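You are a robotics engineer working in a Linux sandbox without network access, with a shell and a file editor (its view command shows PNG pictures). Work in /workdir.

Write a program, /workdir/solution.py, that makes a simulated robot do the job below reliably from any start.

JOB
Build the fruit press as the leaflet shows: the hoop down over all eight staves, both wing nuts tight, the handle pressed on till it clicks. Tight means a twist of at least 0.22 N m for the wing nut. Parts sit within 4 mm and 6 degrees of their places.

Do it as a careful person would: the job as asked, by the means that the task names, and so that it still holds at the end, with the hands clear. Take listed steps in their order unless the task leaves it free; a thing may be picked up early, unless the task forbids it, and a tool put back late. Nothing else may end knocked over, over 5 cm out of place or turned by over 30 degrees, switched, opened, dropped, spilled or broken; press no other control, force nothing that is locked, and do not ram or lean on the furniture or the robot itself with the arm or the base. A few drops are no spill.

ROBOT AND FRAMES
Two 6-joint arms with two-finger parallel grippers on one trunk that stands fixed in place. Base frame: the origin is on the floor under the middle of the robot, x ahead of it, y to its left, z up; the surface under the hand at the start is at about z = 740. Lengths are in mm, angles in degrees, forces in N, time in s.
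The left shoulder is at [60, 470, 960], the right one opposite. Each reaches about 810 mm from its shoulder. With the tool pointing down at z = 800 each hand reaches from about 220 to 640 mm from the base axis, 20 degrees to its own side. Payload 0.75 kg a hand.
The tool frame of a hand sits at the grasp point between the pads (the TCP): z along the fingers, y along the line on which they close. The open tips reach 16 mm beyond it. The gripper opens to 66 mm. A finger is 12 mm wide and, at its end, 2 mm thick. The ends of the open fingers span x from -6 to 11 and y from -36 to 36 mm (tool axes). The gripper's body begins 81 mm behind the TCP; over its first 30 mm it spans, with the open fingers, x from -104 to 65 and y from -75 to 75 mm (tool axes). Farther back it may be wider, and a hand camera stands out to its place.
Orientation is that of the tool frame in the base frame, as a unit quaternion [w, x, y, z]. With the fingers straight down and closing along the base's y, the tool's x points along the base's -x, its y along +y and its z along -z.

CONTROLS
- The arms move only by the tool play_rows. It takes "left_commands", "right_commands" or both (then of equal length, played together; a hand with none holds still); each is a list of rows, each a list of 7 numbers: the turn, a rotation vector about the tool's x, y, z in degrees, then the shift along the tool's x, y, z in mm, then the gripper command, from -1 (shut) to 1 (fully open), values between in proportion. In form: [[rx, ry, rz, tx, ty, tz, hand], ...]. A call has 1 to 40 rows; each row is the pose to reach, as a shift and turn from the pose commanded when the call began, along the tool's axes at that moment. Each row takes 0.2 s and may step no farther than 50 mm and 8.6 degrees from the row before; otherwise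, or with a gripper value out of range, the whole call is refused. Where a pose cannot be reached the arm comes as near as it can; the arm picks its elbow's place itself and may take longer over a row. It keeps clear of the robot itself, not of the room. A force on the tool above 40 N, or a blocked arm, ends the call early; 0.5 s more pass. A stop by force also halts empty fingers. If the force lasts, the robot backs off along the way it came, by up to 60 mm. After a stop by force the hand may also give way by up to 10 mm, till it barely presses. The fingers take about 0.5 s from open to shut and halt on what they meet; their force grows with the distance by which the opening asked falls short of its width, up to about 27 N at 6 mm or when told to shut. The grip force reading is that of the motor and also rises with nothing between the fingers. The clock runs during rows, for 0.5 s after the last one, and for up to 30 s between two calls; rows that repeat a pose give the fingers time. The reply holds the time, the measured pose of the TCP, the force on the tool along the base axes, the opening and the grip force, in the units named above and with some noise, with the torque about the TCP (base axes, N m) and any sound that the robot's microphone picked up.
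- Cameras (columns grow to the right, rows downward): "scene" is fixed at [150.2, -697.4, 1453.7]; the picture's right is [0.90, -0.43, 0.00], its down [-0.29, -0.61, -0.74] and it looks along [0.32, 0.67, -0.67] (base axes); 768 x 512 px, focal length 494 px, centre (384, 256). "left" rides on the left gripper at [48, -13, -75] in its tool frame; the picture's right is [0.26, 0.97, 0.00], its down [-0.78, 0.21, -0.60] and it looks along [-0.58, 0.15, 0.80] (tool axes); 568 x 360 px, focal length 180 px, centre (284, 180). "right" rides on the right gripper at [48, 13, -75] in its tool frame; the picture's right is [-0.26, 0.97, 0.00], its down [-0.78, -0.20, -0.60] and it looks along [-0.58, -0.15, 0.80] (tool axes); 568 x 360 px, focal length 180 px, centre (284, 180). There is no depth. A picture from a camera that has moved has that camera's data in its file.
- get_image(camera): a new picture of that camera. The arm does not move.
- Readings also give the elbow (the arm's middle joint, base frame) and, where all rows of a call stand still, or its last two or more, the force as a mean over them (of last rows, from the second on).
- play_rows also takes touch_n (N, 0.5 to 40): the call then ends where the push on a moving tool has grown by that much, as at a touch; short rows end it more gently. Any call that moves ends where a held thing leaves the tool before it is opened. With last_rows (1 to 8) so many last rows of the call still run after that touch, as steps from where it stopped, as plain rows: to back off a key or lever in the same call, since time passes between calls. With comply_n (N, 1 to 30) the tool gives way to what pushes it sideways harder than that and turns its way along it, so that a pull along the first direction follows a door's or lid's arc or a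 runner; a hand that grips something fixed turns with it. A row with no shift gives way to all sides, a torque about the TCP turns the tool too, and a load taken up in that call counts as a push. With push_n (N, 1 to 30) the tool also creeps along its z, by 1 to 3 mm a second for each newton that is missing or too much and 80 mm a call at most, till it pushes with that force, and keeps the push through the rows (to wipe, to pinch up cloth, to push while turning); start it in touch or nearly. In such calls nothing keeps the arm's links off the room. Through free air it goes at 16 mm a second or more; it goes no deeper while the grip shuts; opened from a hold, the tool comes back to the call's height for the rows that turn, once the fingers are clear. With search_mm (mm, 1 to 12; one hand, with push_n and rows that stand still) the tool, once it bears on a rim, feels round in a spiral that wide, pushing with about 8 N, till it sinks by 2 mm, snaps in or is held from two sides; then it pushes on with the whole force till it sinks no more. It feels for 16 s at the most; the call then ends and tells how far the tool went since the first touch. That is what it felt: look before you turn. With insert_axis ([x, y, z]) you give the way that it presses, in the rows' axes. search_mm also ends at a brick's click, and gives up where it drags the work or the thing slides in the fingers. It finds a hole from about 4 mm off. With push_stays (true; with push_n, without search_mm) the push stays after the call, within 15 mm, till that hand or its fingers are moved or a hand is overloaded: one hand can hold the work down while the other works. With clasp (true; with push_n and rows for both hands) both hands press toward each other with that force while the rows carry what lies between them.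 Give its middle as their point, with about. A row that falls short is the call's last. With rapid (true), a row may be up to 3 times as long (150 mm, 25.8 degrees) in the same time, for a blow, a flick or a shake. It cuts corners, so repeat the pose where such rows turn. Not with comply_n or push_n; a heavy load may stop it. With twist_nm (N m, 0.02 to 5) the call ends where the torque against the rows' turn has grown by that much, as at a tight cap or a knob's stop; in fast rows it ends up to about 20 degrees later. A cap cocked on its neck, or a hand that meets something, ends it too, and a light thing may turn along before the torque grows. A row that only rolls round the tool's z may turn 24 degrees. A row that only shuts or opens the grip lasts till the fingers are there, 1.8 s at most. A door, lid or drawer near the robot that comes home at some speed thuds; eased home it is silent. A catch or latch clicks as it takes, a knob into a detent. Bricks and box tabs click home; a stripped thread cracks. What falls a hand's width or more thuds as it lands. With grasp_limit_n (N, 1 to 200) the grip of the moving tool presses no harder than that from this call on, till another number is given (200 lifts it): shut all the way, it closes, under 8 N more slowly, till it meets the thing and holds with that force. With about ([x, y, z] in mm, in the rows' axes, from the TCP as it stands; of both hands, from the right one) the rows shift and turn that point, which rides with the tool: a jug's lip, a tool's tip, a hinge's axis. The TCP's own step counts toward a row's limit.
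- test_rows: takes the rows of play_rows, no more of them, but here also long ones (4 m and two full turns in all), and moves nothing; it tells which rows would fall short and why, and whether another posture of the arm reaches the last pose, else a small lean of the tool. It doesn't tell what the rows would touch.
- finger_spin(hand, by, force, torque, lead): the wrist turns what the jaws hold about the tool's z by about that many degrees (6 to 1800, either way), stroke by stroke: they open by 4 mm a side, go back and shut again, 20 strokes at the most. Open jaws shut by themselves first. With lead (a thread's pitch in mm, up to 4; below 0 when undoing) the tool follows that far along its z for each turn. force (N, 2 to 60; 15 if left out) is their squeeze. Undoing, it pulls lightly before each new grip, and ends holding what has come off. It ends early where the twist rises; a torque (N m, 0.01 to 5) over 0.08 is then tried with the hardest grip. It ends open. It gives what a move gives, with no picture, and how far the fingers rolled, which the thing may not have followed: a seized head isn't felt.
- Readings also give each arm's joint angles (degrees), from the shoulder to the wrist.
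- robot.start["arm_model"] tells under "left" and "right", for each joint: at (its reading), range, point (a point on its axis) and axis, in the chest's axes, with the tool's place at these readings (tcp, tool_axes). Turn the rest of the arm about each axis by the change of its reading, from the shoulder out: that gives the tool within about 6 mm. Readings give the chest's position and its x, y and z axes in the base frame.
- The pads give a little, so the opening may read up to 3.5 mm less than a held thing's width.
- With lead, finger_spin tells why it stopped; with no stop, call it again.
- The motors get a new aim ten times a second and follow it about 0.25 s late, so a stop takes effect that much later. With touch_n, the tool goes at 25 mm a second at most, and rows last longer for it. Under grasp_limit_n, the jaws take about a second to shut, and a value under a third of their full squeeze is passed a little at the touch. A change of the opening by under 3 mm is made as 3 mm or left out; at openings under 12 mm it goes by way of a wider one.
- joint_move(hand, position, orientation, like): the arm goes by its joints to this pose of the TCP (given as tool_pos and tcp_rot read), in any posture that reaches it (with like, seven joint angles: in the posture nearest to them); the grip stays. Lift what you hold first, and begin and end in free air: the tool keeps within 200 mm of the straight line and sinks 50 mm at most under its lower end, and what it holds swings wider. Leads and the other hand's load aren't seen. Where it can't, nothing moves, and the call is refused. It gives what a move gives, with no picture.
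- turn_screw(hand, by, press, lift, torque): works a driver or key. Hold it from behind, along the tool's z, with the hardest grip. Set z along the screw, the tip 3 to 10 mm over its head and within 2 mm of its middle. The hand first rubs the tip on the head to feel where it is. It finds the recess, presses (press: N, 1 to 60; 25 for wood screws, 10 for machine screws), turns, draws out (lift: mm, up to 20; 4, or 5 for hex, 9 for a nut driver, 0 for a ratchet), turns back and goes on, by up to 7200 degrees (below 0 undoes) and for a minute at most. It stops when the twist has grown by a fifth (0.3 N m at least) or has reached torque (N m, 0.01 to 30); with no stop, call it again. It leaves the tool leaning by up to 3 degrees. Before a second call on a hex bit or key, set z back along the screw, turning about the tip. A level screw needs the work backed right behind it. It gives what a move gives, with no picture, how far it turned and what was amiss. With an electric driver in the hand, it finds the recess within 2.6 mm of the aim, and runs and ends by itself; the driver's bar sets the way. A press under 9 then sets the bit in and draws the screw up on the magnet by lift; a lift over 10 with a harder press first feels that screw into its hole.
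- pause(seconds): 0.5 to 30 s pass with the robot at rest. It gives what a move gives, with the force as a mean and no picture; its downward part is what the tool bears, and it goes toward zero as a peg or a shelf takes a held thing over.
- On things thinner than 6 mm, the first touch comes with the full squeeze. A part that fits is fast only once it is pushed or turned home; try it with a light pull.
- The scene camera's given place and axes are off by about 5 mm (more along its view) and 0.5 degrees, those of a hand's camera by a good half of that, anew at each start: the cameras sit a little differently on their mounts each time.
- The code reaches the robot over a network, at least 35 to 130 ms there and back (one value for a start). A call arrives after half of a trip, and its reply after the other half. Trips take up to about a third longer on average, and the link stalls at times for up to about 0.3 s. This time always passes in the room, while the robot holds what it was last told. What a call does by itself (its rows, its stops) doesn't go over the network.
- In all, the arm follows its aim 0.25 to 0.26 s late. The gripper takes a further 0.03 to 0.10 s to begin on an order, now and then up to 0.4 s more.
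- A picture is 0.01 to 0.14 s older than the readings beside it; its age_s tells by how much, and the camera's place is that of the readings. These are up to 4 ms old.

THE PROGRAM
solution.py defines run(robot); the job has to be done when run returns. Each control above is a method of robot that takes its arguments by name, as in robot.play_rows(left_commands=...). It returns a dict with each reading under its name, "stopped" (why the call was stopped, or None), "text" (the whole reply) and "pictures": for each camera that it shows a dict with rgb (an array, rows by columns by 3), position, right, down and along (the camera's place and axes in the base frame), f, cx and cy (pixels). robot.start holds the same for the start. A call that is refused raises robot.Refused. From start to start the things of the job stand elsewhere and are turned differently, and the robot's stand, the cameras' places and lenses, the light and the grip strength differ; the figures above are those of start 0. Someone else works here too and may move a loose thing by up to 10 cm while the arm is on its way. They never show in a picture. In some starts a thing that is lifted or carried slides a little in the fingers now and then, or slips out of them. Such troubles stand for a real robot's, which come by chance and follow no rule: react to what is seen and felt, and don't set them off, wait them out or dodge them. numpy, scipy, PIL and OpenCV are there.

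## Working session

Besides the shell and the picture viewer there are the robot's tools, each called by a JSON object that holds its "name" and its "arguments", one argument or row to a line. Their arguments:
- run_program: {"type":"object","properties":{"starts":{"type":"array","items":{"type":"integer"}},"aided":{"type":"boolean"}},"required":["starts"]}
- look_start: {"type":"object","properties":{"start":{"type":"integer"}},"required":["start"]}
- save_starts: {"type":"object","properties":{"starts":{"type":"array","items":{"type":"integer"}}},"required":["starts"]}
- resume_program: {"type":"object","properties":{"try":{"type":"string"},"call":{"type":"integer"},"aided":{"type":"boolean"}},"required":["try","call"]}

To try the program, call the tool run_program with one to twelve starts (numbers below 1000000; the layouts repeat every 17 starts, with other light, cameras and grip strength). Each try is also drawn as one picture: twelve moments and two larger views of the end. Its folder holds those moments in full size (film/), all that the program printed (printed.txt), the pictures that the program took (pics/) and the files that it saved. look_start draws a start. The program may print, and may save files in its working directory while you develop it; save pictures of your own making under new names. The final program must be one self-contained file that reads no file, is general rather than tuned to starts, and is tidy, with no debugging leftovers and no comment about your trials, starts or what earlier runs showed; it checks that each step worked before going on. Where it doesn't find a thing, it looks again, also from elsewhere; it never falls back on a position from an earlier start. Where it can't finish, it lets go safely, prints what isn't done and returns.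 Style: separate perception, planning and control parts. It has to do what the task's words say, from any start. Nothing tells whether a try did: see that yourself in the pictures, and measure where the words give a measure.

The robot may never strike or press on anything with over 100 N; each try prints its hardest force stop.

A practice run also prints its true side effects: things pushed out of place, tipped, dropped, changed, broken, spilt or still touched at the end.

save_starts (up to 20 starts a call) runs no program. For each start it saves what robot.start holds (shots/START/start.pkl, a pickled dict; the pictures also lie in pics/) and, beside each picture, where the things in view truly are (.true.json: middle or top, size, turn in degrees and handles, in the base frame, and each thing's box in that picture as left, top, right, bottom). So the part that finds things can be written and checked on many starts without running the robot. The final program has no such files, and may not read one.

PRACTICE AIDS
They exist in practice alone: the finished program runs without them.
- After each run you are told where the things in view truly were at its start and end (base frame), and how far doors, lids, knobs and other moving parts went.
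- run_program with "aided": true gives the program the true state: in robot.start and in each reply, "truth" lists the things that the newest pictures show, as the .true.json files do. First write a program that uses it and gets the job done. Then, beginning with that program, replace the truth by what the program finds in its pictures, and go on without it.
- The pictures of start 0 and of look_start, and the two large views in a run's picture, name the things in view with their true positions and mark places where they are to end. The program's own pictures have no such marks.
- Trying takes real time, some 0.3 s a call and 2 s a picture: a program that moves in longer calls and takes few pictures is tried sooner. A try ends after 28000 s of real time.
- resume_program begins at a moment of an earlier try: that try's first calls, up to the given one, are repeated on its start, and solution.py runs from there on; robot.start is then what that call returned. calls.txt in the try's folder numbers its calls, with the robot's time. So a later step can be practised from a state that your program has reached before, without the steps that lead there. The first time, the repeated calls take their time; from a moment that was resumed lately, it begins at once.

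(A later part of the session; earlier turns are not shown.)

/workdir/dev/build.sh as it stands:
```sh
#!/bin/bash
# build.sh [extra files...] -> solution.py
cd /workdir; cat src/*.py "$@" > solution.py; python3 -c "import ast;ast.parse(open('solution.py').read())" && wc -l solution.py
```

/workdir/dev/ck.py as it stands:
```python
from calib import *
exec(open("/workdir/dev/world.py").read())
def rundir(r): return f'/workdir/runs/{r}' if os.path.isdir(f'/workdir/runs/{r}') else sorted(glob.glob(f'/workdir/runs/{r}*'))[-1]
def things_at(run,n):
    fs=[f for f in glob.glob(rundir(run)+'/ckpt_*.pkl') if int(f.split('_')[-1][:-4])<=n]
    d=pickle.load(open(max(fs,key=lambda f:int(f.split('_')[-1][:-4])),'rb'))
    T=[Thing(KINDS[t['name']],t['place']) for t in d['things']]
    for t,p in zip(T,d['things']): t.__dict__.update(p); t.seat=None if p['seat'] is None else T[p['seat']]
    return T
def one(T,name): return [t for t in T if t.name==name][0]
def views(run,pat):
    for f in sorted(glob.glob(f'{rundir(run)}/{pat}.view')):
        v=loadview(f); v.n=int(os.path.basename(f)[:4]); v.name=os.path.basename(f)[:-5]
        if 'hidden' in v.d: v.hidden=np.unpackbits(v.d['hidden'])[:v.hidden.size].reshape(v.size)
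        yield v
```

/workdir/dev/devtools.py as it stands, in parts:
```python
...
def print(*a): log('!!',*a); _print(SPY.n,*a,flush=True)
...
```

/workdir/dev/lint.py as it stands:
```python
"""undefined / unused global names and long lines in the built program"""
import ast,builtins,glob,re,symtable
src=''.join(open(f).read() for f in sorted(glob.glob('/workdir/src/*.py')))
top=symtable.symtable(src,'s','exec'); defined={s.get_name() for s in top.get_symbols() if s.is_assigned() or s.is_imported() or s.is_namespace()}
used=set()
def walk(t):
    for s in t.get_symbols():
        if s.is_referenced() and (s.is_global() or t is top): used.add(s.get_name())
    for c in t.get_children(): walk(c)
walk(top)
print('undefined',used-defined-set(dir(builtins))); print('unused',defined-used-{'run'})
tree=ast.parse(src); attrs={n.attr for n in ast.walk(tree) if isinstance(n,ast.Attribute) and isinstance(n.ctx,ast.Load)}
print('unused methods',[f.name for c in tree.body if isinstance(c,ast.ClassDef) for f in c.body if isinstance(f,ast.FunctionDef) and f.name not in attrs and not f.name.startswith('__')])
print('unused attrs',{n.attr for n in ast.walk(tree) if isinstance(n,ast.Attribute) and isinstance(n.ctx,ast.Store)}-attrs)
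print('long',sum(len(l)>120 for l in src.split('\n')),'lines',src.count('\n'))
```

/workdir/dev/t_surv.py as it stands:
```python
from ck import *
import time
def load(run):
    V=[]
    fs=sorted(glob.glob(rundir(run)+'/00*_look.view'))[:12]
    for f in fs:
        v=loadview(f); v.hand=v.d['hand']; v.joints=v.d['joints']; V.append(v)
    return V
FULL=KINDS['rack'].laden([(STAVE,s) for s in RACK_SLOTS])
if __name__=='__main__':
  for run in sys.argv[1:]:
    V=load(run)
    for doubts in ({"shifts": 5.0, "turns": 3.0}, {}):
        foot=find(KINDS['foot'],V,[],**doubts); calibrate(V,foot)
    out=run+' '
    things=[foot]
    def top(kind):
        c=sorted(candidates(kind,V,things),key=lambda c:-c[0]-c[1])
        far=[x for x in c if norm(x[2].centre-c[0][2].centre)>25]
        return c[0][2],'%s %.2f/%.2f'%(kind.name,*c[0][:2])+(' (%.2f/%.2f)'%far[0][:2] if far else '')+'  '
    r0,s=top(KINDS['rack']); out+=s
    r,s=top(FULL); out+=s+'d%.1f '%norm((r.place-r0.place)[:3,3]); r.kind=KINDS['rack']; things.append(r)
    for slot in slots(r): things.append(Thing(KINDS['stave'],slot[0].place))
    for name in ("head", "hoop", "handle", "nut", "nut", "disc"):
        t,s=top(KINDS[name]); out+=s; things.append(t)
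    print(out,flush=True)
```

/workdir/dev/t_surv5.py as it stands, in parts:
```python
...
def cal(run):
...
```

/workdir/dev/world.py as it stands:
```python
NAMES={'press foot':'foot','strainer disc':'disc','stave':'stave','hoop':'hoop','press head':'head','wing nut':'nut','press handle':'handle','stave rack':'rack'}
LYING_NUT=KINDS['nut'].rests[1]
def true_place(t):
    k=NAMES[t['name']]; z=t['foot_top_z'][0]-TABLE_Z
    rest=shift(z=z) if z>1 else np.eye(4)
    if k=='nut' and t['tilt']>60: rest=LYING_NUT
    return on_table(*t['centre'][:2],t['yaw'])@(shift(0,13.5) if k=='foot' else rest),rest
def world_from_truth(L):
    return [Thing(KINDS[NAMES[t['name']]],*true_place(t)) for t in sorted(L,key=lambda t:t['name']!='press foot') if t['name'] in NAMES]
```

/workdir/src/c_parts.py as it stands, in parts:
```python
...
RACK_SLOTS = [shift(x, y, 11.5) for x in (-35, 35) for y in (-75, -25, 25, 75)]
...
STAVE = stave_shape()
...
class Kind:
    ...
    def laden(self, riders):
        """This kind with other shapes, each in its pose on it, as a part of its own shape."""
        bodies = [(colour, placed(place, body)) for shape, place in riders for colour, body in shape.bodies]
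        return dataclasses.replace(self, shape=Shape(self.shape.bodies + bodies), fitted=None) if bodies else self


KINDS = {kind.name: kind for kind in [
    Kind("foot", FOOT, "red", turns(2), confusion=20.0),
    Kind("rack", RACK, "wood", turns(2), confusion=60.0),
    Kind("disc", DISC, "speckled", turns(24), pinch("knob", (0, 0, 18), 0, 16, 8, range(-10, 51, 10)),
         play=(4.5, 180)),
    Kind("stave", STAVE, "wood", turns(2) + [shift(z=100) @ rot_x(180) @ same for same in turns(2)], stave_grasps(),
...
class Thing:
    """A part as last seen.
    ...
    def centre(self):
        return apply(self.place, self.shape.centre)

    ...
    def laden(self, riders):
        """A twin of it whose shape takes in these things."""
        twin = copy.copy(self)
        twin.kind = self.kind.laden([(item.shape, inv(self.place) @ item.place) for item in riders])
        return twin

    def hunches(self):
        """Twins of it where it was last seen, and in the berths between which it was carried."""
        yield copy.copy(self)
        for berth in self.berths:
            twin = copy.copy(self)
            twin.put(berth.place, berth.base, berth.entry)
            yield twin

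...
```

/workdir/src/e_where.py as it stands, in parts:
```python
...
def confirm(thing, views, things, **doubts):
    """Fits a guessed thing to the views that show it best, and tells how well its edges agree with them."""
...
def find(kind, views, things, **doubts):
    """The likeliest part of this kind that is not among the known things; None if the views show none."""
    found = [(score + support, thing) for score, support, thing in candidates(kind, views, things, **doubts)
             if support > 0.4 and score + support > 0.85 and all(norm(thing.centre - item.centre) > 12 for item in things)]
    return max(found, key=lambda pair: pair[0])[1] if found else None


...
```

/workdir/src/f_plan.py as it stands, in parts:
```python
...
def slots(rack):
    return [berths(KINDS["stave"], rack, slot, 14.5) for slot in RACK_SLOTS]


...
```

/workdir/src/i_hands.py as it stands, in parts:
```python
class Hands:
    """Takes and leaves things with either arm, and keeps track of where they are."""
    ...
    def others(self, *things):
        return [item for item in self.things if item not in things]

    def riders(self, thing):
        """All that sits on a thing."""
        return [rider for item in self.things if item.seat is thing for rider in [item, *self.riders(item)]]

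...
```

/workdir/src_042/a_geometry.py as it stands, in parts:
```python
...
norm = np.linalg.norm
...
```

```bash
cd /workdir/dev; export OMP_NUM_THREADS=1 OPENBLAS_NUM_THREADS=1; cat > t_surv2.py <<'EOF'
from t_surv5 import *
for run in sys.argv[1:]:
    V,foot=cal(run); things=[foot]; out=run
    for name in ("rack", "head", "hoop", "handle", "nut", "nut", "disc"):
        kind = KINDS[name].laden([(STAVE, slot) for slot in RACK_SLOTS if name == "rack"])
        t=find(kind,V,things); t.kind=KINDS[name]; things.append(t)
        T=[x for v in V for x in v.d['truth'] if NAMES.get(x['name'])==name or name=='rack' and x['name']=='stave rack']
        out+=' %s %.0f'%(name,min(norm(t.centre[:2]-x['centre'][:2]) for x in T))
        for slot in slots(t) if name=='rack' else (): things.append(Thing(KINDS['stave'],slot[0].place))
    print(out,flush=True)
EOF
(python t_surv2.py 041_start29 042_start38 042_start41 042_start39 041_start21 040_start7 042_start44 > /tmp/o1.txt 2>&1 &); cat dry.py | head -40; python dry.py 0 | cut -c1-600; cat /tmp/o1.txt; cat > t_ref.py <<'EOF'
from ck import *
for run,n in (('042_start48',785),('042_start41',891)):
    T=things_at(run,n); foot=one(T,'foot'); H=Hands.__new__(Hands); H.things=T
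    V=list(views(run,'0[78]*_look'))[:3]; R=H.riders(foot)
    whole=foot.laden(R); print(len(V),len(R),[confirm(t,V,H.others(foot,*R)) for t in whole.hunches()])
EOF
python t_ref.py
```

```text
"""Plan-only dry run: dry.py starts..."""
exec(open('calib.py').read())
exec(open('world.py').read())
FRONT={0:216,1:216,2:222,3:202,4:262,5:262,6:212,7:266,8:222}
class DryArm:
    solid=Arm.solid
    def __init__(s,robot,h): s.hand=h; s.tool=parked(h); s.load=None; s.opening=s.gap=66
    def joints_for(s,t): return inverse(s.hand,t)
    def glide(s,r): s.tool=forward(s.hand,r[-1])
    def withdraw(s): pass
    def regain(s): pass
    def grip(s,o): s.opening=o
Arm=DryArm
OUT=[]
def take(self,t,st):
    a=self.arms[st.hand]; a.opening=st.opening; t.place=st.place; self.travel(a,st.tools[3]); a.tool=st.tools[1]; a.load=t; a.grasp=st.grasp; a.held=inv(st.grasp.tool); a.gap=st.grasp.width; t.seat=None; self.c=st.cost
def leave(self,st):
    a=self.arms[st.hand]; t=a.load; self.travel(a,st.tools[1]); t.put(st.place,st.berth.base,st.berth.entry); a.load=None; a.tool=st.tools[3]; a.opening=st.opening
    OUT.append(f"{t.name[:4]}:{st.hand[0]}{st.grasp.name[0]}{st.grasp.lean}({self.c:.0f},{st.cost:.0f})"+(f'r{max(stretch(st.hand,x) for x in st.tools):.0f}' if t.name=='handle' else '')+('' if st.berth.base else f'@{t.centre[0]:.0f},{t.centre[1]:.0f}'))
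def draw_(self,foot,st,path):
    a=self.arms[st.hand]; a.opening=st.opening; self.travel(a,st.tools[3]); foot.place=on_table(*path[-1]+RNG.normal(size=3)*(4,4,4)); a.tool=foot.place@st.grasp.tool@shift(z=-55); OUT.append(f'draw:{st.hand[0]}{planar(foot.place).round().astype(int).tolist()}')
Hands.take,Hands.leave,Hands.draw=take,leave,draw_
def screw(self,a,n,h): OUT.append(f'screw{stretch(a.hand,a.tool):.0f}')
Hands.screw=screw; Hands.press=lambda *a:None; Hands.clicked=True
_go=Hands.go
def go(self,arm,target):
    try: _go(self,arm,target)
    except Trouble:
        cl=cloud_of(self.others(arm.load)); sol=gripper_solid(arm.hand,round(arm.opening))
        print('noway',arm.hand,arm.load and arm.load.name,OUT[-1],[(T[:3,3],inverse(arm.hand,T),sol.clearance(T,cl,30),arm_clearance(arm.hand,inverse(arm.hand,T),sol,cl,30)) for T in (arm.tool,target)]); raise
Hands.go=go
def world(s):
    W=world_from_truth(truth(s%17)); rack=[t for t in W if t.name=='rack'][0]; W=[t for t in W if t.name!='stave']
    for g in slots(rack): t=Thing(KINDS['stave'],g[0].place); t.put(g[0].place,rack,g[0].entry); W.append(t)
    return W
if __name__=='__main__':
  for s in map(int,sys.argv[1:]):
    RNG=np.random.default_rng(s); J=Job(None); J.hands.things=world(s); J.hands.front=FRONT.get(s%17,240); J.steps.pop(0); OUT.clear(); t0=time.time(); J.run()
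    print(s,' '.join(OUT),round(time.time()-t0),flush=True)
041_start29 rack 4 head 7 hoop 9 handle 5 nut 2 nut 6 disc 6
042_start38 rack 2 head 4 hoop 5 handle 4 nut 3 nut 2 disc 2
042_start41 rack 8 head 13 hoop 13 handle 8 nut 8 nut 10 disc 7
042_start39 rack 6 head 8 hoop 7 handle 5 nut 2 nut 5 disc 3
041_start21 rack 1 head 4 hoop 3 handle 6 nut 2 nut 2 disc 2
040_start7 rack 10 head 15 hoop 17 handle 11 nut 11 nut 15 disc 16
042_start44 rack 8 head 9 hoop 7 handle 7 nut 8 nut 5 disc 5
3 11 [np.float64(0.6170356633952514)]
3 11 [np.float64(0.6264459805822504)]Traceback (most recent call last):
  File "/workdir/dev/dry.py", line 38, in <module>
    RNG=np.random.default_rng(s); J=Job(None); J.hands.things=world(s); J.hands.front=FRONT.get(s%17,240); J.steps.pop(0); OUT.clear(); t0=time.time(); J.run()
                                                                                                                                                        ~~~~~^^
  File "/workdir/src/j_job.py", line 23, in run
    self.persist(self.steps[0][0])
    ~~~~~~~~~~~~^^^^^^^^^^^^^^^^^^
  File "/workdir/src/j_job.py", line 39, in persist
    return step()
  File "/workdir/src/j_job.py", line 149, in fit_nuts
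    hands.screw(hands.arms[hand], nut)
    ~~~~~~~~~~~^^^^^^^^^^^^^^^^^^^^^^^
TypeError: screw() missing 1 required positional argument: 'h'
```

```bash
cd /workdir/dev; sed -i 's/def screw(self,a,n,h)/def screw(self,a,n)/' dry.py; export OMP_NUM_THREADS=1 OPENBLAS_NUM_THREADS=1; python dry.py 0 | cut -c1-600; cd ..; dev/build.sh dev/devtools.py; python dev/lint.py | tail -5
```

```text
The press is built.
0 nut:lr50(29,5)@395,375 nut:lt65(0,6)@470,420 nut:rt75(4,6)@440,-450 disc:rk0(3,4)@560,-450 draw:l[375, 31, 105] draw:r[356, -5, 108] disc:rk0(3,3) stav:le25(0,1) stav:le20(0,1) stav:le10(0,1) stav:le5(0,1) stav:lf35(1,6) stav:lf20(0,1) stav:lf5(0,0) stav:lf5(0,0) hoop:rw0(0,0) head:ra20(1,1) nut:rt0(0,0) screw545 nut:lt0(0,0) screw517 hand:lh-30(1,5)r565 162
2438 solution.py
undefined set()
unused set()
unused methods []
unused attrs {'outlines'}
long 15 lines 2346
```

{"name": "run_program", "arguments": {
  "starts": [55,58,65,66,64,52,51,53,57,60,62,59],
  "aided": true
}}

```text
start 55: the program ran to its end; ended at 1522 s after 1122 calls; force stops 0; side effects: none; picture: runs/043_start55/film.png
truly, at the start (base frame, mm): press foot middle [495.0, -9.0, 845.0], turned -92.0 degrees; strainer disc middle [319.0, -209.0, 753.0], turned -127.0 degrees; stave middle [455.0, 297.0, 802.0], turned -92.0 degrees; stave middle [505.0, 295.0, 802.0], turned -92.0 degrees; stave middle [555.0, 294.0, 802.0], turned -92.0 degrees; stave middle [605.0, 292.0, 802.0], turned -92.0 degrees; stave middle [453.0, 227.0, 802.0], turned -92.0 degrees; stave middle [503.0, 225.0, 802.0], turned -92.0 degrees; stave middle [553.0, 224.0, 802.0], turned -92.0 degrees; stave middle [603.0, 222.0, 802.0], turned -92.0 degrees; hoop middle [348.0,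 -414.0, 749.0], turned -89.0 degrees; press head middle [558.0, -281.0, 800.0], turned 133.0 degrees; wing nut middle [423.0, 152.0, 749.0], turned 138.0 degrees; wing nut middle [368.0, 231.0, 749.0], turned 169.0 degrees; press handle middle [668.0, 113.0, 751.0], turned 172.0 degrees; stave rack middle [529.0, 260.0, 753.0], turned -92.0 degrees
truly, at the end (base frame, mm): press foot middle [351.0, -5.0, 845.0], turned -89.0 degrees; strainer disc middle [363.0, -6.0, 803.0], turned 16.0 degrees; stave middle [325.0, 34.0, 840.0], turned -134.0 degrees; stave middle [327.0, -44.0, 840.0], turned 136.0 degrees; stave middle [419.0, -3.0, 840.0], turned -89.0 degrees; stave middle [402.0, 35.0, 840.0], turned -44.0 degrees; stave middle [310.0, -6.0, 840.0], turned -89.0 degrees; stave middle [366.0, -59.0, 840.0], turned -179.0 degrees; hoop middle [364.0, -5.0, 885.0], turned 89.0 degrees; press head middle [364.0, -5.0, 935.0], turned 91.0 degrees; wing nut middle [367.0, -105.0, 950.0], turned 38.0 degrees; wing nut middle [363.0, 95.0, 950.0], turned 137.0 degrees; press handle middle [364.0, -5.0, 993.0], turned -88.0 degrees
94 Trying again: the nut lies otherwise than it seemed.
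1121 The press is built.

start 58: the program ran to its end; ended at 1590 s after 1131 calls; force stops 0; side effects: none; picture: runs/043_start58/film.png
truly, at the start (base frame, mm): press foot middle [494.0, -58.0, 845.0], turned -85.0 degrees; strainer disc middle [408.0, -269.0, 753.0], turned 130.0 degrees; stave middle [483.0, 240.0, 802.0], turned -89.0 degrees; stave middle [533.0, 241.0, 802.0], turned -89.0 degrees; stave middle [583.0, 242.0, 802.0], turned -89.0 degrees; stave middle [633.0, 243.0, 802.0], turned -89.0 degrees; stave middle [484.0, 170.0, 802.0], turned -89.0 degrees; stave middle [534.0, 171.0, 802.0], turned -89.0 degrees; stave middle [584.0, 172.0, 802.0], turned -89.0 degrees; stave middle [634.0, 173.0, 802.0], turned -89.0 degrees; hoop middle [419.0, -459.0, 749.0], turned 48.0 degrees; press head middle [626.0, -346.0, 800.0], turned 112.0 degrees; wing nut middle [419.0, 134.0, 749.0], turned 27.0 degrees; wing nut middle [692.0, -129.0, 749.0], turned 171.0 degrees; press handle middle [377.0, 241.0, 751.0], turned 48.0 degrees; stave rack middle [559.0, 207.0, 753.0], turned -89.0 degrees
truly, at the end (base frame, mm): press foot middle [358.0, -6.0, 845.0], turned -87.0 degrees; strainer disc middle [372.0, -4.0, 803.0], turned -77.0 degrees; stave middle [335.0, -46.0, 840.0], turned -43.0 degrees; stave middle [374.0, -61.0, 840.0], turned -178.0 degrees; stave middle [412.0, -43.0, 840.0], turned 48.0 degrees; stave middle [317.0, -8.0, 840.0], turned -87.0 degrees; stave middle [426.0, -4.0, 840.0], turned -87.0 degrees; hoop middle [374.0, -6.0, 885.0], turned -61.0 degrees; press head middle [373.0, -5.0, 935.0], turned 93.0 degrees; wing nut middle [367.0, 94.0, 950.0], turned -96.0 degrees; wing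 nut middle [376.0, -106.0, 950.0], turned 125.0 degrees; press handle middle [373.0, -5.0, 993.0], turned -87.0 degrees
99 Trying again: the nut is not where it was.
1130 The press is built.

start 65: the program ran to its end; ended at 1746 s after 1215 calls; force stops 0; side effects: none; picture: runs/043_start65/film.png
truly, at the start (base frame, mm): press foot middle [521.0, -65.0, 845.0], turned 69.0 degrees; strainer disc middle [313.0, -75.0, 753.0], turned 17.0 degrees; stave middle [376.0, 246.0, 802.0], turned -89.0 degrees; stave middle [426.0, 246.0, 802.0], turned -89.0 degrees; stave middle [476.0, 247.0, 802.0], turned -89.0 degrees; stave middle [526.0, 248.0, 802.0], turned -89.0 degrees; stave middle [377.0, 176.0, 802.0], turned -89.0 degrees; stave middle [427.0, 176.0, 802.0], turned -89.0 degrees; stave middle [477.0, 177.0, 802.0], turned -89.0 degrees; stave middle [527.0, 178.0, 802.0], turned -89.0 degrees; hoop middle [316.0, -398.0, 749.0], turned -83.0 degrees; press head middle [599.0, -374.0, 800.0], turned 54.0 degrees; wing nut middle [296.0, 96.0, 749.0], turned 24.0 degrees; wing nut middle [291.0, -198.0, 749.0], turned -36.0 degrees; press handle middle [630.0, 187.0, 751.0], turned -24.0 degrees; stave rack middle [451.0, 212.0, 753.0], turned -89.0 degrees
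truly, at the end (base frame, mm): press foot middle [378.0, -4.0, 845.0], turned 115.0 degrees; strainer disc middle [367.0, -8.0, 803.0], turned -153.0 degrees; stave middle [314.0, 9.0, 840.0], turned 70.0 degrees; stave middle [384.0, 42.0, 840.0], turned 159.0 degrees; stave middle [342.0, 40.0, 840.0], turned -156.0 degrees; stave middle [415.0, 14.0, 840.0], turned 115.0 degrees; stave middle [347.0, -61.0, 840.0], turned -20.0 degrees; stave middle [417.0, -28.0, 840.0], turned 70.0 degrees; stave middle [316.0, -32.0, 840.0], turned 115.0 degrees; stave middle [389.0, -59.0, 840.0], turned -155.0 degrees; hoop middle [367.0, -9.0, 885.0], turned 117.0 degrees; press head middle [366.0, -8.0, 935.0], turned 115.0 degrees; wing nut middle [323.0, 81.0, 950.0], turned -98.0 degrees; wing nut middle [408.0, -100.0, 950.0], turned -177.0 degrees; press handle middle [366.0, -8.0, 993.0], turned 115.0 degrees
66 Trying again: the nut lies otherwise than it seemed.
101 Trying again: the nut lies otherwise than it seemed.
117 Trying again: stopped in row 1 (right hand): the held thing left the tool; the commanded pose is now the measured one.
118 Trying again: stopped in row 1 (right hand): the held thing left the tool; the commanded pose is now the measured one.
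179 Trying again: stopped in row 10 (right hand): the held thing left the tool; the commanded pose is now the measured one.
1214 The press is built.

start 66: the program ran to its end; ended at 1713 s after 1275 calls; force stops 1, the hardest at 40 N; side effects: none; picture: runs/043_start66/film.png
truly, at the start (base frame, mm): press foot middle [586.0, -103.0, 845.0], turned -113.0 degrees; strainer disc middle [376.0, -228.0, 753.0], turned -89.0 degrees; stave middle [361.0, 199.0, 802.0], turned -84.0 degrees; stave middle [411.0, 204.0, 802.0], turned -84.0 degrees; stave middle [460.0, 210.0, 802.0], turned -84.0 degrees; stave middle [510.0, 215.0, 802.0], turned -84.0 degrees; stave middle [368.0, 130.0, 802.0], turned -84.0 degrees; stave middle [418.0, 135.0, 802.0], turned -84.0 degrees; stave middle [468.0, 140.0, 802.0], turned -84.0 degrees; stave middle [517.0, 145.0, 802.0], turned -84.0 degrees; hoop middle [339.0, -408.0, 749.0], turned -119.0 degrees; press head middle [559.0, -432.0, 800.0], turned -127.0 degrees; wing nut middle [326.0, -132.0, 749.0], turned -123.0 degrees; wing nut middle [384.0, 18.0, 749.0], turned -8.0 degrees; press handle middle [386.0, 359.0, 751.0], turned 107.0 degrees; stave rack middle [439.0, 172.0, 753.0], turned -84.0 degrees
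truly, at the end (base frame, mm): press foot middle [357.0, -50.0, 845.0], turned -74.0 degrees; strainer disc middle [370.0, -46.0, 803.0], turned -16.0 degrees; stave middle [322.0, -20.0, 840.0], turned 61.0 degrees; stave middle [397.0, 1.0, 840.0], turned -29.0 degrees; stave middle [317.0, -62.0, 840.0], turned -74.0 degrees; stave middle [343.0, -93.0, 840.0], turned -29.0 degrees; stave middle [355.0, 6.0, 840.0], turned 16.0 degrees; stave middle [423.0, -32.0, 840.0], turned -74.0 degrees; stave middle [385.0, -98.0, 840.0], turned -164.0 degrees; hoop middle [369.0, -46.0, 885.0], turned 28.0 degrees; press head middle [370.0, -47.0, 935.0], turned -74.0 degrees; wing nut middle [397.0, -143.0, 950.0], turned -148.0 degrees; wing nut middle [343.0, 50.0, 950.0], turned -29.0 degrees; press handle middle [370.0, -47.0, 993.0], turned -72.0 degrees
1027 Trying again: the nut lies otherwise than it seemed.
1031 Trying again: the nut is not where it was.
1198 Trying again: the nut is stuck above the bar.
1274 The press is built.

start 64: the program ran to its end; ended at 1525 s after 1114 calls; force stops 0; side effects: none; picture: runs/043_start64/film.png
truly, at the start (base frame, mm): press foot middle [565.0, -31.0, 845.0], turned -90.0 degrees; strainer disc middle [388.0, -223.0, 753.0], turned -101.0 degrees; stave middle [436.0, 231.0, 802.0], turned -98.0 degrees; stave middle [486.0, 224.0, 802.0], turned -98.0 degrees; stave middle [536.0, 217.0, 802.0], turned -98.0 degrees; stave middle [585.0, 210.0, 802.0], turned -98.0 degrees; stave middle [427.0, 162.0, 802.0], turned -98.0 degrees; stave middle [476.0, 155.0, 802.0], turned -98.0 degrees; stave middle [526.0, 148.0, 802.0], turned -98.0 degrees; stave middle [575.0, 141.0, 802.0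], turned -98.0 degrees; hoop middle [402.0, -378.0, 749.0], turned 178.0 degrees; press head middle [647.0, -346.0, 800.0], turned -81.0 degrees; wing nut middle [302.0, -81.0, 749.0], turned -2.0 degrees; wing nut middle [315.0, 42.0, 749.0], turned 147.0 degrees; press handle middle [743.0, 227.0, 751.0], turned -88.0 degrees; stave rack middle [506.0, 186.0, 753.0], turned -98.0 degrees
truly, at the end (base frame, mm): press foot middle [345.0, -5.0, 845.0], turned -86.0 degrees; strainer disc middle [359.0, -6.0, 803.0], turned 24.0 degrees; stave middle [323.0, -46.0, 840.0], turned 139.0 degrees; stave middle [304.0, -8.0, 840.0], turned -86.0 degrees; stave middle [395.0, 38.0, 840.0], turned 139.0 degrees; stave middle [414.0, 0.0, 840.0], turned -86.0 degrees; stave middle [364.0, -59.0, 840.0], turned -176.0 degrees; hoop middle [359.0, -5.0, 885.0], turned 24.0 degrees; press head middle [360.0, -4.0, 935.0], turned -86.0 degrees; wing nut middle [366.0, -103.0, 950.0], turned 23.0 degrees; wing nut middle [351.0, 96.0, 950.0], turned 122.0 degrees; press handle middle [360.0, -4.0, 993.0], turned -86.0 degrees
881 Trying again: the nut is not on its post.
1113 The press is built.

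start 52: the program ran to its end; ended at 1477 s after 1092 calls; force stops 0; side effects: none; picture: runs/043_start52/film.png
truly, at the start (base frame, mm): press foot middle [441.0, -8.0, 845.0], turned -79.0 degrees; strainer disc middle [626.0, -44.0, 753.0], turned -170.0 degrees; stave middle [401.0, 281.0, 802.0], turned -95.0 degrees; stave middle [451.0, 277.0, 802.0], turned -95.0 degrees; stave middle [501.0, 273.0, 802.0], turned -95.0 degrees; stave middle [551.0, 269.0, 802.0], turned -95.0 degrees; stave middle [395.0, 211.0, 802.0], turned -95.0 degrees; stave middle [445.0, 207.0, 802.0], turned -95.0 degrees; stave middle [495.0, 203.0, 802.0], turned -95.0 degrees; stave middle [545.0, 199.0, 802.0], turned -95.0 degrees; hoop middle [331.0, -312.0, 749.0], turned -159.0 degrees; press head middle [497.0, -313.0, 800.0], turned -92.0 degrees; wing nut middle [287.0, -131.0, 749.0], turned 90.0 degrees; wing nut middle [387.0, -182.0, 749.0], turned 74.0 degrees; press handle middle [509.0, 406.0, 751.0], turned 7.0 degrees; stave rack middle [473.0, 240.0, 753.0], turned -95.0 degrees
truly, at the end (base frame, mm): press foot middle [348.0, 7.0, 845.0], turned -69.0 degrees; strainer disc middle [361.0, 12.0, 803.0], turned 149.0 degrees; stave middle [310.0, 34.0, 840.0], turned 66.0 degrees; stave middle [337.0, -39.0, 840.0], turned 156.0 degrees; stave middle [411.0, 31.0, 840.0], turned -69.0 degrees; stave middle [383.0, 62.0, 840.0], turned 156.0 degrees; stave middle [410.0, -11.0, 840.0], turned 66.0 degrees; stave middle [308.0, -8.0, 840.0], turned 111.0 degrees; stave middle [381.0, -40.0, 840.0], turned -159.0 degrees; hoop middle [360.0, 11.0, 885.0], turned 33.0 degrees; press head middle [360.0, 12.0, 935.0],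 turned -69.0 degrees; wing nut middle [324.0, 105.0, 950.0], turned -63.0 degrees; wing nut middle [396.0, -82.0, 950.0], turned -102.0 degrees; press handle middle [360.0, 12.0, 993.0], turned 112.0 degrees
64 Trying again: the nut is not where it was.
1091 The press is built.

start 51: the program ran to its end; ended at 1604 s after 1183 calls; force stops 0; side effects: none; picture: runs/043_start51/film.png
truly, at the start (base frame, mm): press foot middle [540.0, -41.0, 845.0], turned 98.0 degrees; strainer disc middle [303.0, -124.0, 753.0], turned -71.0 degrees; stave middle [486.0, 291.0, 802.0], turned -103.0 degrees; stave middle [535.0, 279.0, 802.0], turned -103.0 degrees; stave middle [583.0, 268.0, 802.0], turned -103.0 degrees; stave middle [632.0, 256.0, 802.0], turned -103.0 degrees; stave middle [470.0, 223.0, 802.0], turned -103.0 degrees; stave middle [518.0, 211.0, 802.0], turned -103.0 degrees; stave middle [567.0, 200.0, 802.0], turned -103.0 degrees; stave middle [615.0, 188.0, 802.0], turned -103.0 degrees; hoop middle [345.0, -319.0, 749.0], turned 178.0 degrees; press head middle [570.0, -291.0, 800.0], turned 32.0 degrees; wing nut middle [324.0, -25.0, 749.0], turned 119.0 degrees; wing nut middle [561.0, 119.0, 749.0], turned -157.0 degrees; press handle middle [329.0, 181.0, 751.0], turned 97.0 degrees; stave rack middle [551.0, 240.0, 753.0], turned -103.0 degrees
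truly, at the end (base frame, mm): press foot middle [377.0, 7.0, 845.0], turned 102.0 degrees; strainer disc middle [366.0, 3.0, 803.0], turned 9.0 degrees; stave middle [319.0, 34.0, 840.0], turned 57.0 degrees; stave middle [334.0, -42.0, 840.0], turned 147.0 degrees; stave middle [353.0, 57.0, 840.0], turned 12.0 degrees; stave middle [394.0, 50.0, 840.0], turned 147.0 degrees; stave middle [411.0, -26.0, 840.0], turned -123.0 degrees; stave middle [311.0, -7.0, 840.0], turned -79.0 degrees; stave middle [376.0, -50.0, 840.0], turned -168.0 degrees; hoop middle [365.0, 2.0, 885.0], turned 6.0 degrees; press head middle [364.0, 4.0, 935.0], turned 102.0 degrees; wing nut middle [385.0, -94.0, 950.0], turned 70.0 degrees; wing nut middle [343.0, 102.0, 950.0], turned -70.0 degrees; press handle middle [329.0, 181.0, 751.0], turned 97.0 degrees
858 Trying again: stopped in row 5 (left hand): the held thing left the tool; the commanded pose is now the measured one.
908 Trying again: the nut lies otherwise than it seemed.
1105 Trying again: the arm fell short of a pose.
1117 Trying again: the arm fell short of a pose.
1128 Trying again: the arm fell short of a pose.
1134 Trying again: the arm fell short of a pose.
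1144 Trying again: the arm fell short of a pose.
1150 Trying again: the arm fell short of a pose.
1156 Trying again: the arm fell short of a pose.
1167 Trying again: the arm fell short of a pose.
1173 Trying again: the arm fell short of a pose.
1179 Trying again: the arm fell short of a pose.
1182 Stopped, because the handle could not be put in its place. Not done: the handle.

start 53: the program ran to its end; ended at 1385 s after 1040 calls; force stops 0; side effects: none; picture: runs/043_start53/film.png
truly, at the start (base frame, mm): press foot middle [441.0, -38.0, 845.0], turned -90.0 degrees; strainer disc middle [334.0, -345.0, 753.0], turned 85.0 degrees; stave middle [365.0, 203.0, 802.0], turned -92.0 degrees; stave middle [415.0, 202.0, 802.0], turned -92.0 degrees; stave middle [465.0, 201.0, 802.0], turned -92.0 degrees; stave middle [515.0, 199.0, 802.0], turned -92.0 degrees; stave middle [363.0, 134.0, 802.0], turned -92.0 degrees; stave middle [413.0, 132.0, 802.0], turned -92.0 degrees; stave middle [463.0, 131.0, 802.0], turned -92.0 degrees; stave middle [513.0, 129.0, 802.0], turned -92.0 degrees; hoop middle [404.0, -511.0, 749.0], turned -21.0 degrees; press head middle [610.0, -310.0, 800.0], turned 71.0 degrees; wing nut middle [534.0, 325.0, 749.0], turned 62.0 degrees; wing nut middle [303.0, -162.0, 749.0], turned -50.0 degrees; press handle middle [370.0, 284.0, 751.0], turned -111.0 degrees; stave rack middle [439.0, 166.0, 753.0], turned -92.0 degrees
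truly, at the end (base frame, mm): press foot middle [332.0, -41.0, 845.0], turned -84.0 degrees; strainer disc middle [347.0, -39.0, 803.0], turned 31.0 degrees; stave middle [303.0, -5.0, 840.0], turned -129.0 degrees; stave middle [379.0, 3.0, 840.0], turned 141.0 degrees; stave middle [400.0, -33.0, 840.0], turned -83.0 degrees; stave middle [311.0, -82.0, 840.0], turned -39.0 degrees; stave middle [339.0, 15.0, 840.0], turned 6.0 degrees; stave middle [291.0, -45.0, 840.0], turned -84.0 degrees; stave middle [351.0, -95.0, 840.0], turned -174.0 degrees; hoop middle [344.0, -41.0, 885.0], turned -82.0 degrees; press head middle [345.0, -40.0, 935.0], turned 96.0 degrees; wing nut middle [335.0, 60.0, 950.0], turned -37.0 degrees; wing nut middle [356.0, -139.0, 950.0], turned 63.0 degrees; press handle middle [345.0, -40.0, 993.0], turned 97.0 degrees
1039 The press is built.

start 57: the program ran to its end; ended at 1684 s after 1206 calls; force stops 0; side effects: none; picture: runs/043_start57/film.png
truly, at the start (base frame, mm): press foot middle [532.0, -54.0, 845.0], turned 101.0 degrees; strainer disc middle [304.0, -36.0, 753.0], turned 93.0 degrees; stave middle [380.0, 201.0, 802.0], turned -92.0 degrees; stave middle [430.0, 199.0, 802.0], turned -92.0 degrees; stave middle [480.0, 198.0, 802.0], turned -92.0 degrees; stave middle [529.0, 196.0, 802.0], turned -92.0 degrees; stave middle [377.0, 131.0, 802.0], turned -92.0 degrees; stave middle [427.0, 129.0, 802.0], turned -92.0 degrees; stave middle [477.0, 128.0, 802.0], turned -92.0 degrees; stave middle [527.0, 126.0, 802.0], turned -92.0 degrees; hoop middle [342.0, -363.0, 749.0], turned 17.0 degrees; press head middle [590.0, -448.0, 800.0], turned -109.0 degrees; wing nut middle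 [356.0, -215.0, 749.0], turned 101.0 degrees; wing nut middle [304.0, 166.0, 749.0], turned 85.0 degrees; press handle middle [627.0, 323.0, 751.0], turned 90.0 degrees; stave rack middle [453.0, 164.0, 753.0], turned -92.0 degrees
truly, at the end (base frame, mm): press foot middle [372.0, -34.0, 845.0], turned 104.0 degrees; strainer disc middle [359.0, -39.0, 803.0], turned 134.0 degrees; stave middle [312.0, -9.0, 840.0], turned 59.0 degrees; stave middle [387.0, 9.0, 840.0], turned 149.0 degrees; stave middle [412.0, -24.0, 840.0], turned -76.0 degrees; stave middle [330.0, -85.0, 840.0], turned -31.0 degrees; stave middle [346.0, 16.0, 840.0], turned 14.0 degrees; stave middle [306.0, -51.0, 840.0], turned -76.0 degrees; stave middle [372.0, -91.0, 840.0], turned -166.0 degrees; hoop middle [359.0, -38.0, 885.0], turned 170.0 degrees; press head middle [360.0, -38.0, 935.0], turned -76.0 degrees; wing nut middle [383.0, -135.0, 950.0], turned -49.0 degrees; wing nut middle [335.0, 60.0, 950.0], turned 70.0 degrees; press handle middle [360.0, -38.0, 993.0], turned 105.0 degrees
62 Trying again: the nut lies otherwise than it seemed.
714 Trying again: the foot is not where it was.
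1205 The press is built.

start 60: the program ran to its end; ended at 1396 s after 1060 calls; force stops 0; side effects: none; picture: runs/043_start60/film.png
truly, at the start (base frame, mm): press foot middle [495.0, -51.0, 845.0], turned -94.0 degrees; strainer disc middle [344.0, -240.0, 753.0], turned -87.0 degrees; stave middle [450.0, 195.0, 802.0], turned -90.0 degrees; stave middle [500.0, 195.0, 802.0], turned -90.0 degrees; stave middle [550.0, 195.0, 802.0], turned -90.0 degrees; stave middle [600.0, 195.0, 802.0], turned -90.0 degrees; stave middle [450.0, 125.0, 802.0], turned -90.0 degrees; stave middle [500.0, 125.0, 802.0], turned -90.0 degrees; stave middle [550.0, 125.0, 802.0], turned -90.0 degrees; stave middle [600.0, 125.0, 802.0], turned -90.0 degrees; hoop middle [389.0, -432.0, 749.0], turned -134.0 degrees; press head middle [628.0, -310.0, 800.0], turned -25.0 degrees; wing nut middle [310.0, 56.0, 749.0], turned 160.0 degrees; wing nut middle [344.0, -135.0, 749.0], turned 90.0 degrees; press handle middle [570.0, 267.0, 751.0], turned 104.0 degrees; stave rack middle [525.0, 160.0, 753.0], turned -90.0 degrees
truly, at the end (base frame, mm): press foot middle [348.0, -27.0, 845.0], turned -91.0 degrees; strainer disc middle [360.0, -26.0, 803.0], turned -11.0 degrees; stave middle [401.0, 11.0, 840.0], turned 134.0 degrees; stave middle [399.0, -67.0, 840.0], turned 44.0 degrees; stave middle [306.0, -27.0, 840.0], turned -91.0 degrees; stave middle [321.0, -66.0, 840.0], turned -46.0 degrees; stave middle [416.0, -28.0, 840.0], turned -91.0 degrees; stave middle [361.0, -82.0, 840.0], turned 179.0 degrees; hoop middle [360.0, -26.0, 885.0], turned 157.0 degrees; press head middle [362.0, -28.0, 935.0], turned -91.0 degrees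; wing nut middle [363.0, 72.0, 950.0], turned 17.0 degrees; wing nut middle [359.0, -128.0, 950.0], turned 162.0 degrees; press handle middle [362.0, -28.0, 993.0], turned 89.0 degrees
61 Trying again: the nut lies otherwise than it seemed.
1059 The press is built.

start 62: the program ran to its end; ended at 1477 s after 1150 calls; force stops 0; side effects: none; picture: runs/043_start62/film.png
truly, at the start (base frame, mm): press foot middle [544.0, -20.0, 845.0], turned 37.0 degrees; strainer disc middle [302.0, -157.0, 753.0], turned -63.0 degrees; stave middle [404.0, 245.0, 802.0], turned -88.0 degrees; stave middle [454.0, 247.0, 802.0], turned -88.0 degrees; stave middle [504.0, 249.0, 802.0], turned -88.0 degrees; stave middle [554.0, 252.0, 802.0], turned -88.0 degrees; stave middle [407.0, 175.0, 802.0], turned -88.0 degrees; stave middle [457.0, 177.0, 802.0], turned -88.0 degrees; stave middle [507.0, 180.0, 802.0], turned -88.0 degrees; stave middle [557.0, 182.0, 802.0], turned -88.0 degrees; hoop middle [354.0, -373.0, 749.0], turned -129.0 degrees; press head middle [538.0, -387.0, 800.0], turned 87.0 degrees; wing nut middle [321.0, 47.0, 749.0], turned -112.0 degrees; wing nut middle [298.0, 280.0, 749.0], turned -67.0 degrees; press handle middle [550.0, 337.0, 751.0], turned 116.0 degrees; stave rack middle [481.0, 213.0, 753.0], turned -88.0 degrees
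truly, at the end (base frame, mm): press foot middle [349.0, -41.0, 845.0], turned -44.0 degrees; strainer disc middle [360.0, -33.0, 803.0], turned -98.0 degrees; stave middle [358.0, 24.0, 840.0], turned 1.0 degrees; stave middle [413.0, -31.0, 840.0], turned 91.0 degrees; stave middle [320.0, -70.0, 840.0], turned -45.0 degrees; stave middle [304.0, -32.0, 840.0], turned 90.0 degrees; stave middle [359.0, -86.0, 840.0], turned 0.0 degrees; stave middle [397.0, 8.0, 840.0], turned -44.0 degrees; stave middle [398.0, -70.0, 840.0], turned -136.0 degrees; hoop middle [360.0, -30.0, 885.0], turned 57.0 degrees; press head middle [358.0, -31.0, 935.0], turned 136.0 degrees; wing nut middle [430.0, -101.0, 950.0], turned 162.0 degrees; wing nut middle [287.0, 39.0, 950.0], turned 123.0 degrees; press handle middle [358.0, -31.0, 993.0], turned -46.0 degrees
30 Trying again: the nut lies otherwise than it seemed.
96 Trying again: the disc is not where it was.
1149 The press is built.

start 59: the program ran to its end; ended at 1540 s after 1122 calls; force stops 0; side effects: none; picture: runs/043_start59/film.png
truly, at the start (base frame, mm): press foot middle [441.0, -72.0, 845.0], turned -170.0 degrees; strainer disc middle [300.0, -268.0, 753.0], turned -74.0 degrees; stave middle [449.0, 194.0, 802.0], turned -102.0 degrees; stave middle [498.0, 184.0, 802.0], turned -102.0 degrees; stave middle [547.0, 173.0, 802.0], turned -102.0 degrees; stave middle [596.0, 163.0, 802.0], turned -102.0 degrees; stave middle [435.0, 126.0, 802.0], turned -102.0 degrees; stave middle [484.0, 115.0, 802.0], turned -102.0 degrees; stave middle [532.0, 105.0, 802.0], turned -102.0 degrees; stave middle [581.0, 94.0, 802.0], turned -102.0 degrees; hoop middle [304.0, -428.0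, 749.0], turned -92.0 degrees; press head middle [534.0, -422.0, 800.0], turned -75.0 degrees; wing nut middle [271.0, -166.0, 749.0], turned 10.0 degrees; wing nut middle [265.0, -65.0, 749.0], turned 60.0 degrees; press handle middle [334.0, 163.0, 751.0], turned -16.0 degrees; stave rack middle [515.0, 144.0, 753.0], turned -102.0 degrees
truly, at the end (base frame, mm): press foot middle [366.0, -12.0, 845.0], turned 124.0 degrees; strainer disc middle [356.0, -19.0, 803.0], turned -17.0 degrees; stave middle [301.0, -8.0, 840.0], turned -101.0 degrees; stave middle [344.0, -73.0, 840.0], turned -11.0 degrees; stave middle [310.0, -49.0, 840.0], turned -56.0 degrees; stave middle [365.0, 35.0, 840.0], turned 169.0 degrees; stave middle [409.0, -30.0, 840.0], turned -101.0 degrees; stave middle [400.0, 11.0, 840.0], turned -56.0 degrees; stave middle [386.0, -64.0, 840.0], turned -146.0 degrees; hoop middle [356.0, -18.0, 885.0], turned 149.0 degrees; press head middle [356.0, -19.0, 935.0], turned -56.0 degrees; wing nut middle [411.0, -102.0, 950.0], turned 170.0 degrees; press handle middle [356.0, -19.0, 993.0], turned -57.0 degrees
63 Trying again: the nut lies otherwise than it seemed.
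71 Trying again: the arm fell short of a pose.
1121 The press is built.
```

```bash
cd /workdir && ls && cp -r src src_043 2>/dev/null; wc -l src/*.py && ls runs | tail -15 && grep -n "# play_rows\|!!" runs/043_start51/log.txt | head -60
```

```text
dev
pics
runs
shots
solution.py
src
src_041
src_042
start0
v
   164 src/a_geometry.py
   112 src/b_shapes.py
   290 src/c_parts.py
   252 src/d_view.py
    86 src/e_track.py
   132 src/e_where.py
   452 src/f_plan.py
   268 src/h_control.py
   426 src/i_hands.py
   164 src/j_job.py
  2346 total
042_start48
042_start49
042_start50
043_start51
043_start52
043_start53
043_start55
043_start57
043_start58
043_start59
043_start60
043_start62
043_start64
043_start65
043_start66
146:153    # play_rows ['stopped in row 2 (left hand): the arm was blocked; the commanded pose is now the measured one'] {}
855:828    # play_rows ['stopped in row 19 (right hand): the torque grew by the amount asked; the commanded pose is now the measured one'] {}
862:835    # play_rows ['stopped in row 4 (right hand): the held thing left the tool; the commanded pose is now the measured one'] {}
890:858    # play_rows ['stopped in row 5 (left hand): the held thing left the tool; the commanded pose is now the measured one'] {}
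891:858 !! Trying again: stopped in row 5 (left hand): the held thing left the tool; the commanded pose is now the measured one.
949:908 !! Trying again: the nut lies otherwise than it seemed.
1108:1086    # play_rows ['stopped in row 25 (left hand): the torque grew by the amount asked; the commanded pose is now the measured one'] {}
1114:1092    # play_rows ['stopped in row 4 (left hand): the held thing left the tool; the commanded pose is now the measured one'] {}
1129:1105    # play_rows ["left hand out of reach, approached as far as the arm can: row 1 (row 1: the arm would meet the robot's body; short by 3.0 mm and 0.0 degrees)"] {}
1130:1105 !! Trying again: the arm fell short of a pose.
1141:1117    # play_rows ["left hand out of reach, approached as far as the arm can: row 1 (row 1: the arm would meet the robot's body; short by 5.0 mm and 0.0 degrees)"] {}
1142:1117 !! Trying again: the arm fell short of a pose.
1152:1128    # play_rows ["left hand out of reach, approached as far as the arm can: row 1 (row 1: the arm would meet the robot's body; short by 4.0 mm and 0.0 degrees)"] {}
1153:1128 !! Trying again: the arm fell short of a pose.
1158:1134    # play_rows ["left hand out of reach, approached as far as the arm can: row 3 (row 3: the arm would meet the robot's body; short by 8.0 mm and 0.0 degrees)"] {}
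1159:1134 !! Trying again: the arm fell short of a pose.
1168:1144    # play_rows ["left hand out of reach, approached as far as the arm can: row 1 (row 1: the arm would meet the robot's body; short by 3.0 mm and 0.0 degrees)"] {}
1169:1144 !! Trying again: the arm fell short of a pose.
1174:1150    # play_rows ["left hand out of reach, approached as far as the arm can: row 3 (row 3: the arm would meet the robot's body; short by 10.0 mm and 0.0 degrees)"] {}
1175:1150 !! Trying again: the arm fell short of a pose.
1180:1156    # play_rows ["left hand out of reach, approached as far as the arm can: row 3 (row 3: the arm would meet the robot's body; short by 7.0 mm and 0.0 degrees)"] {}
1181:1156 !! Trying again: the arm fell short of a pose.
1191:1167    # play_rows ["left hand out of reach, approached as far as the arm can: row 1 (row 1: the arm would meet the robot's body; short by 4.0 mm and 0.0 degrees)"] {}
1192:1167 !! Trying again: the arm fell short of a pose.
1197:1173    # play_rows ["left hand out of reach, approached as far as the arm can: row 3 (row 3: the arm would meet the robot's body; short by 6.0 mm and 0.0 degrees)"] {}
1198:1173 !! Trying again: the arm fell short of a pose.
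1203:1179    # play_rows ["left hand out of reach, approached as far as the arm can: row 3 (row 3: the arm would meet the robot's body; short by 10.0 mm and 0.0 degrees)"] {}
1204:1179 !! Trying again: the arm fell short of a pose.
1206:1182 !! Stopped, because the handle could not be put in its place. Not done: the handle.
```

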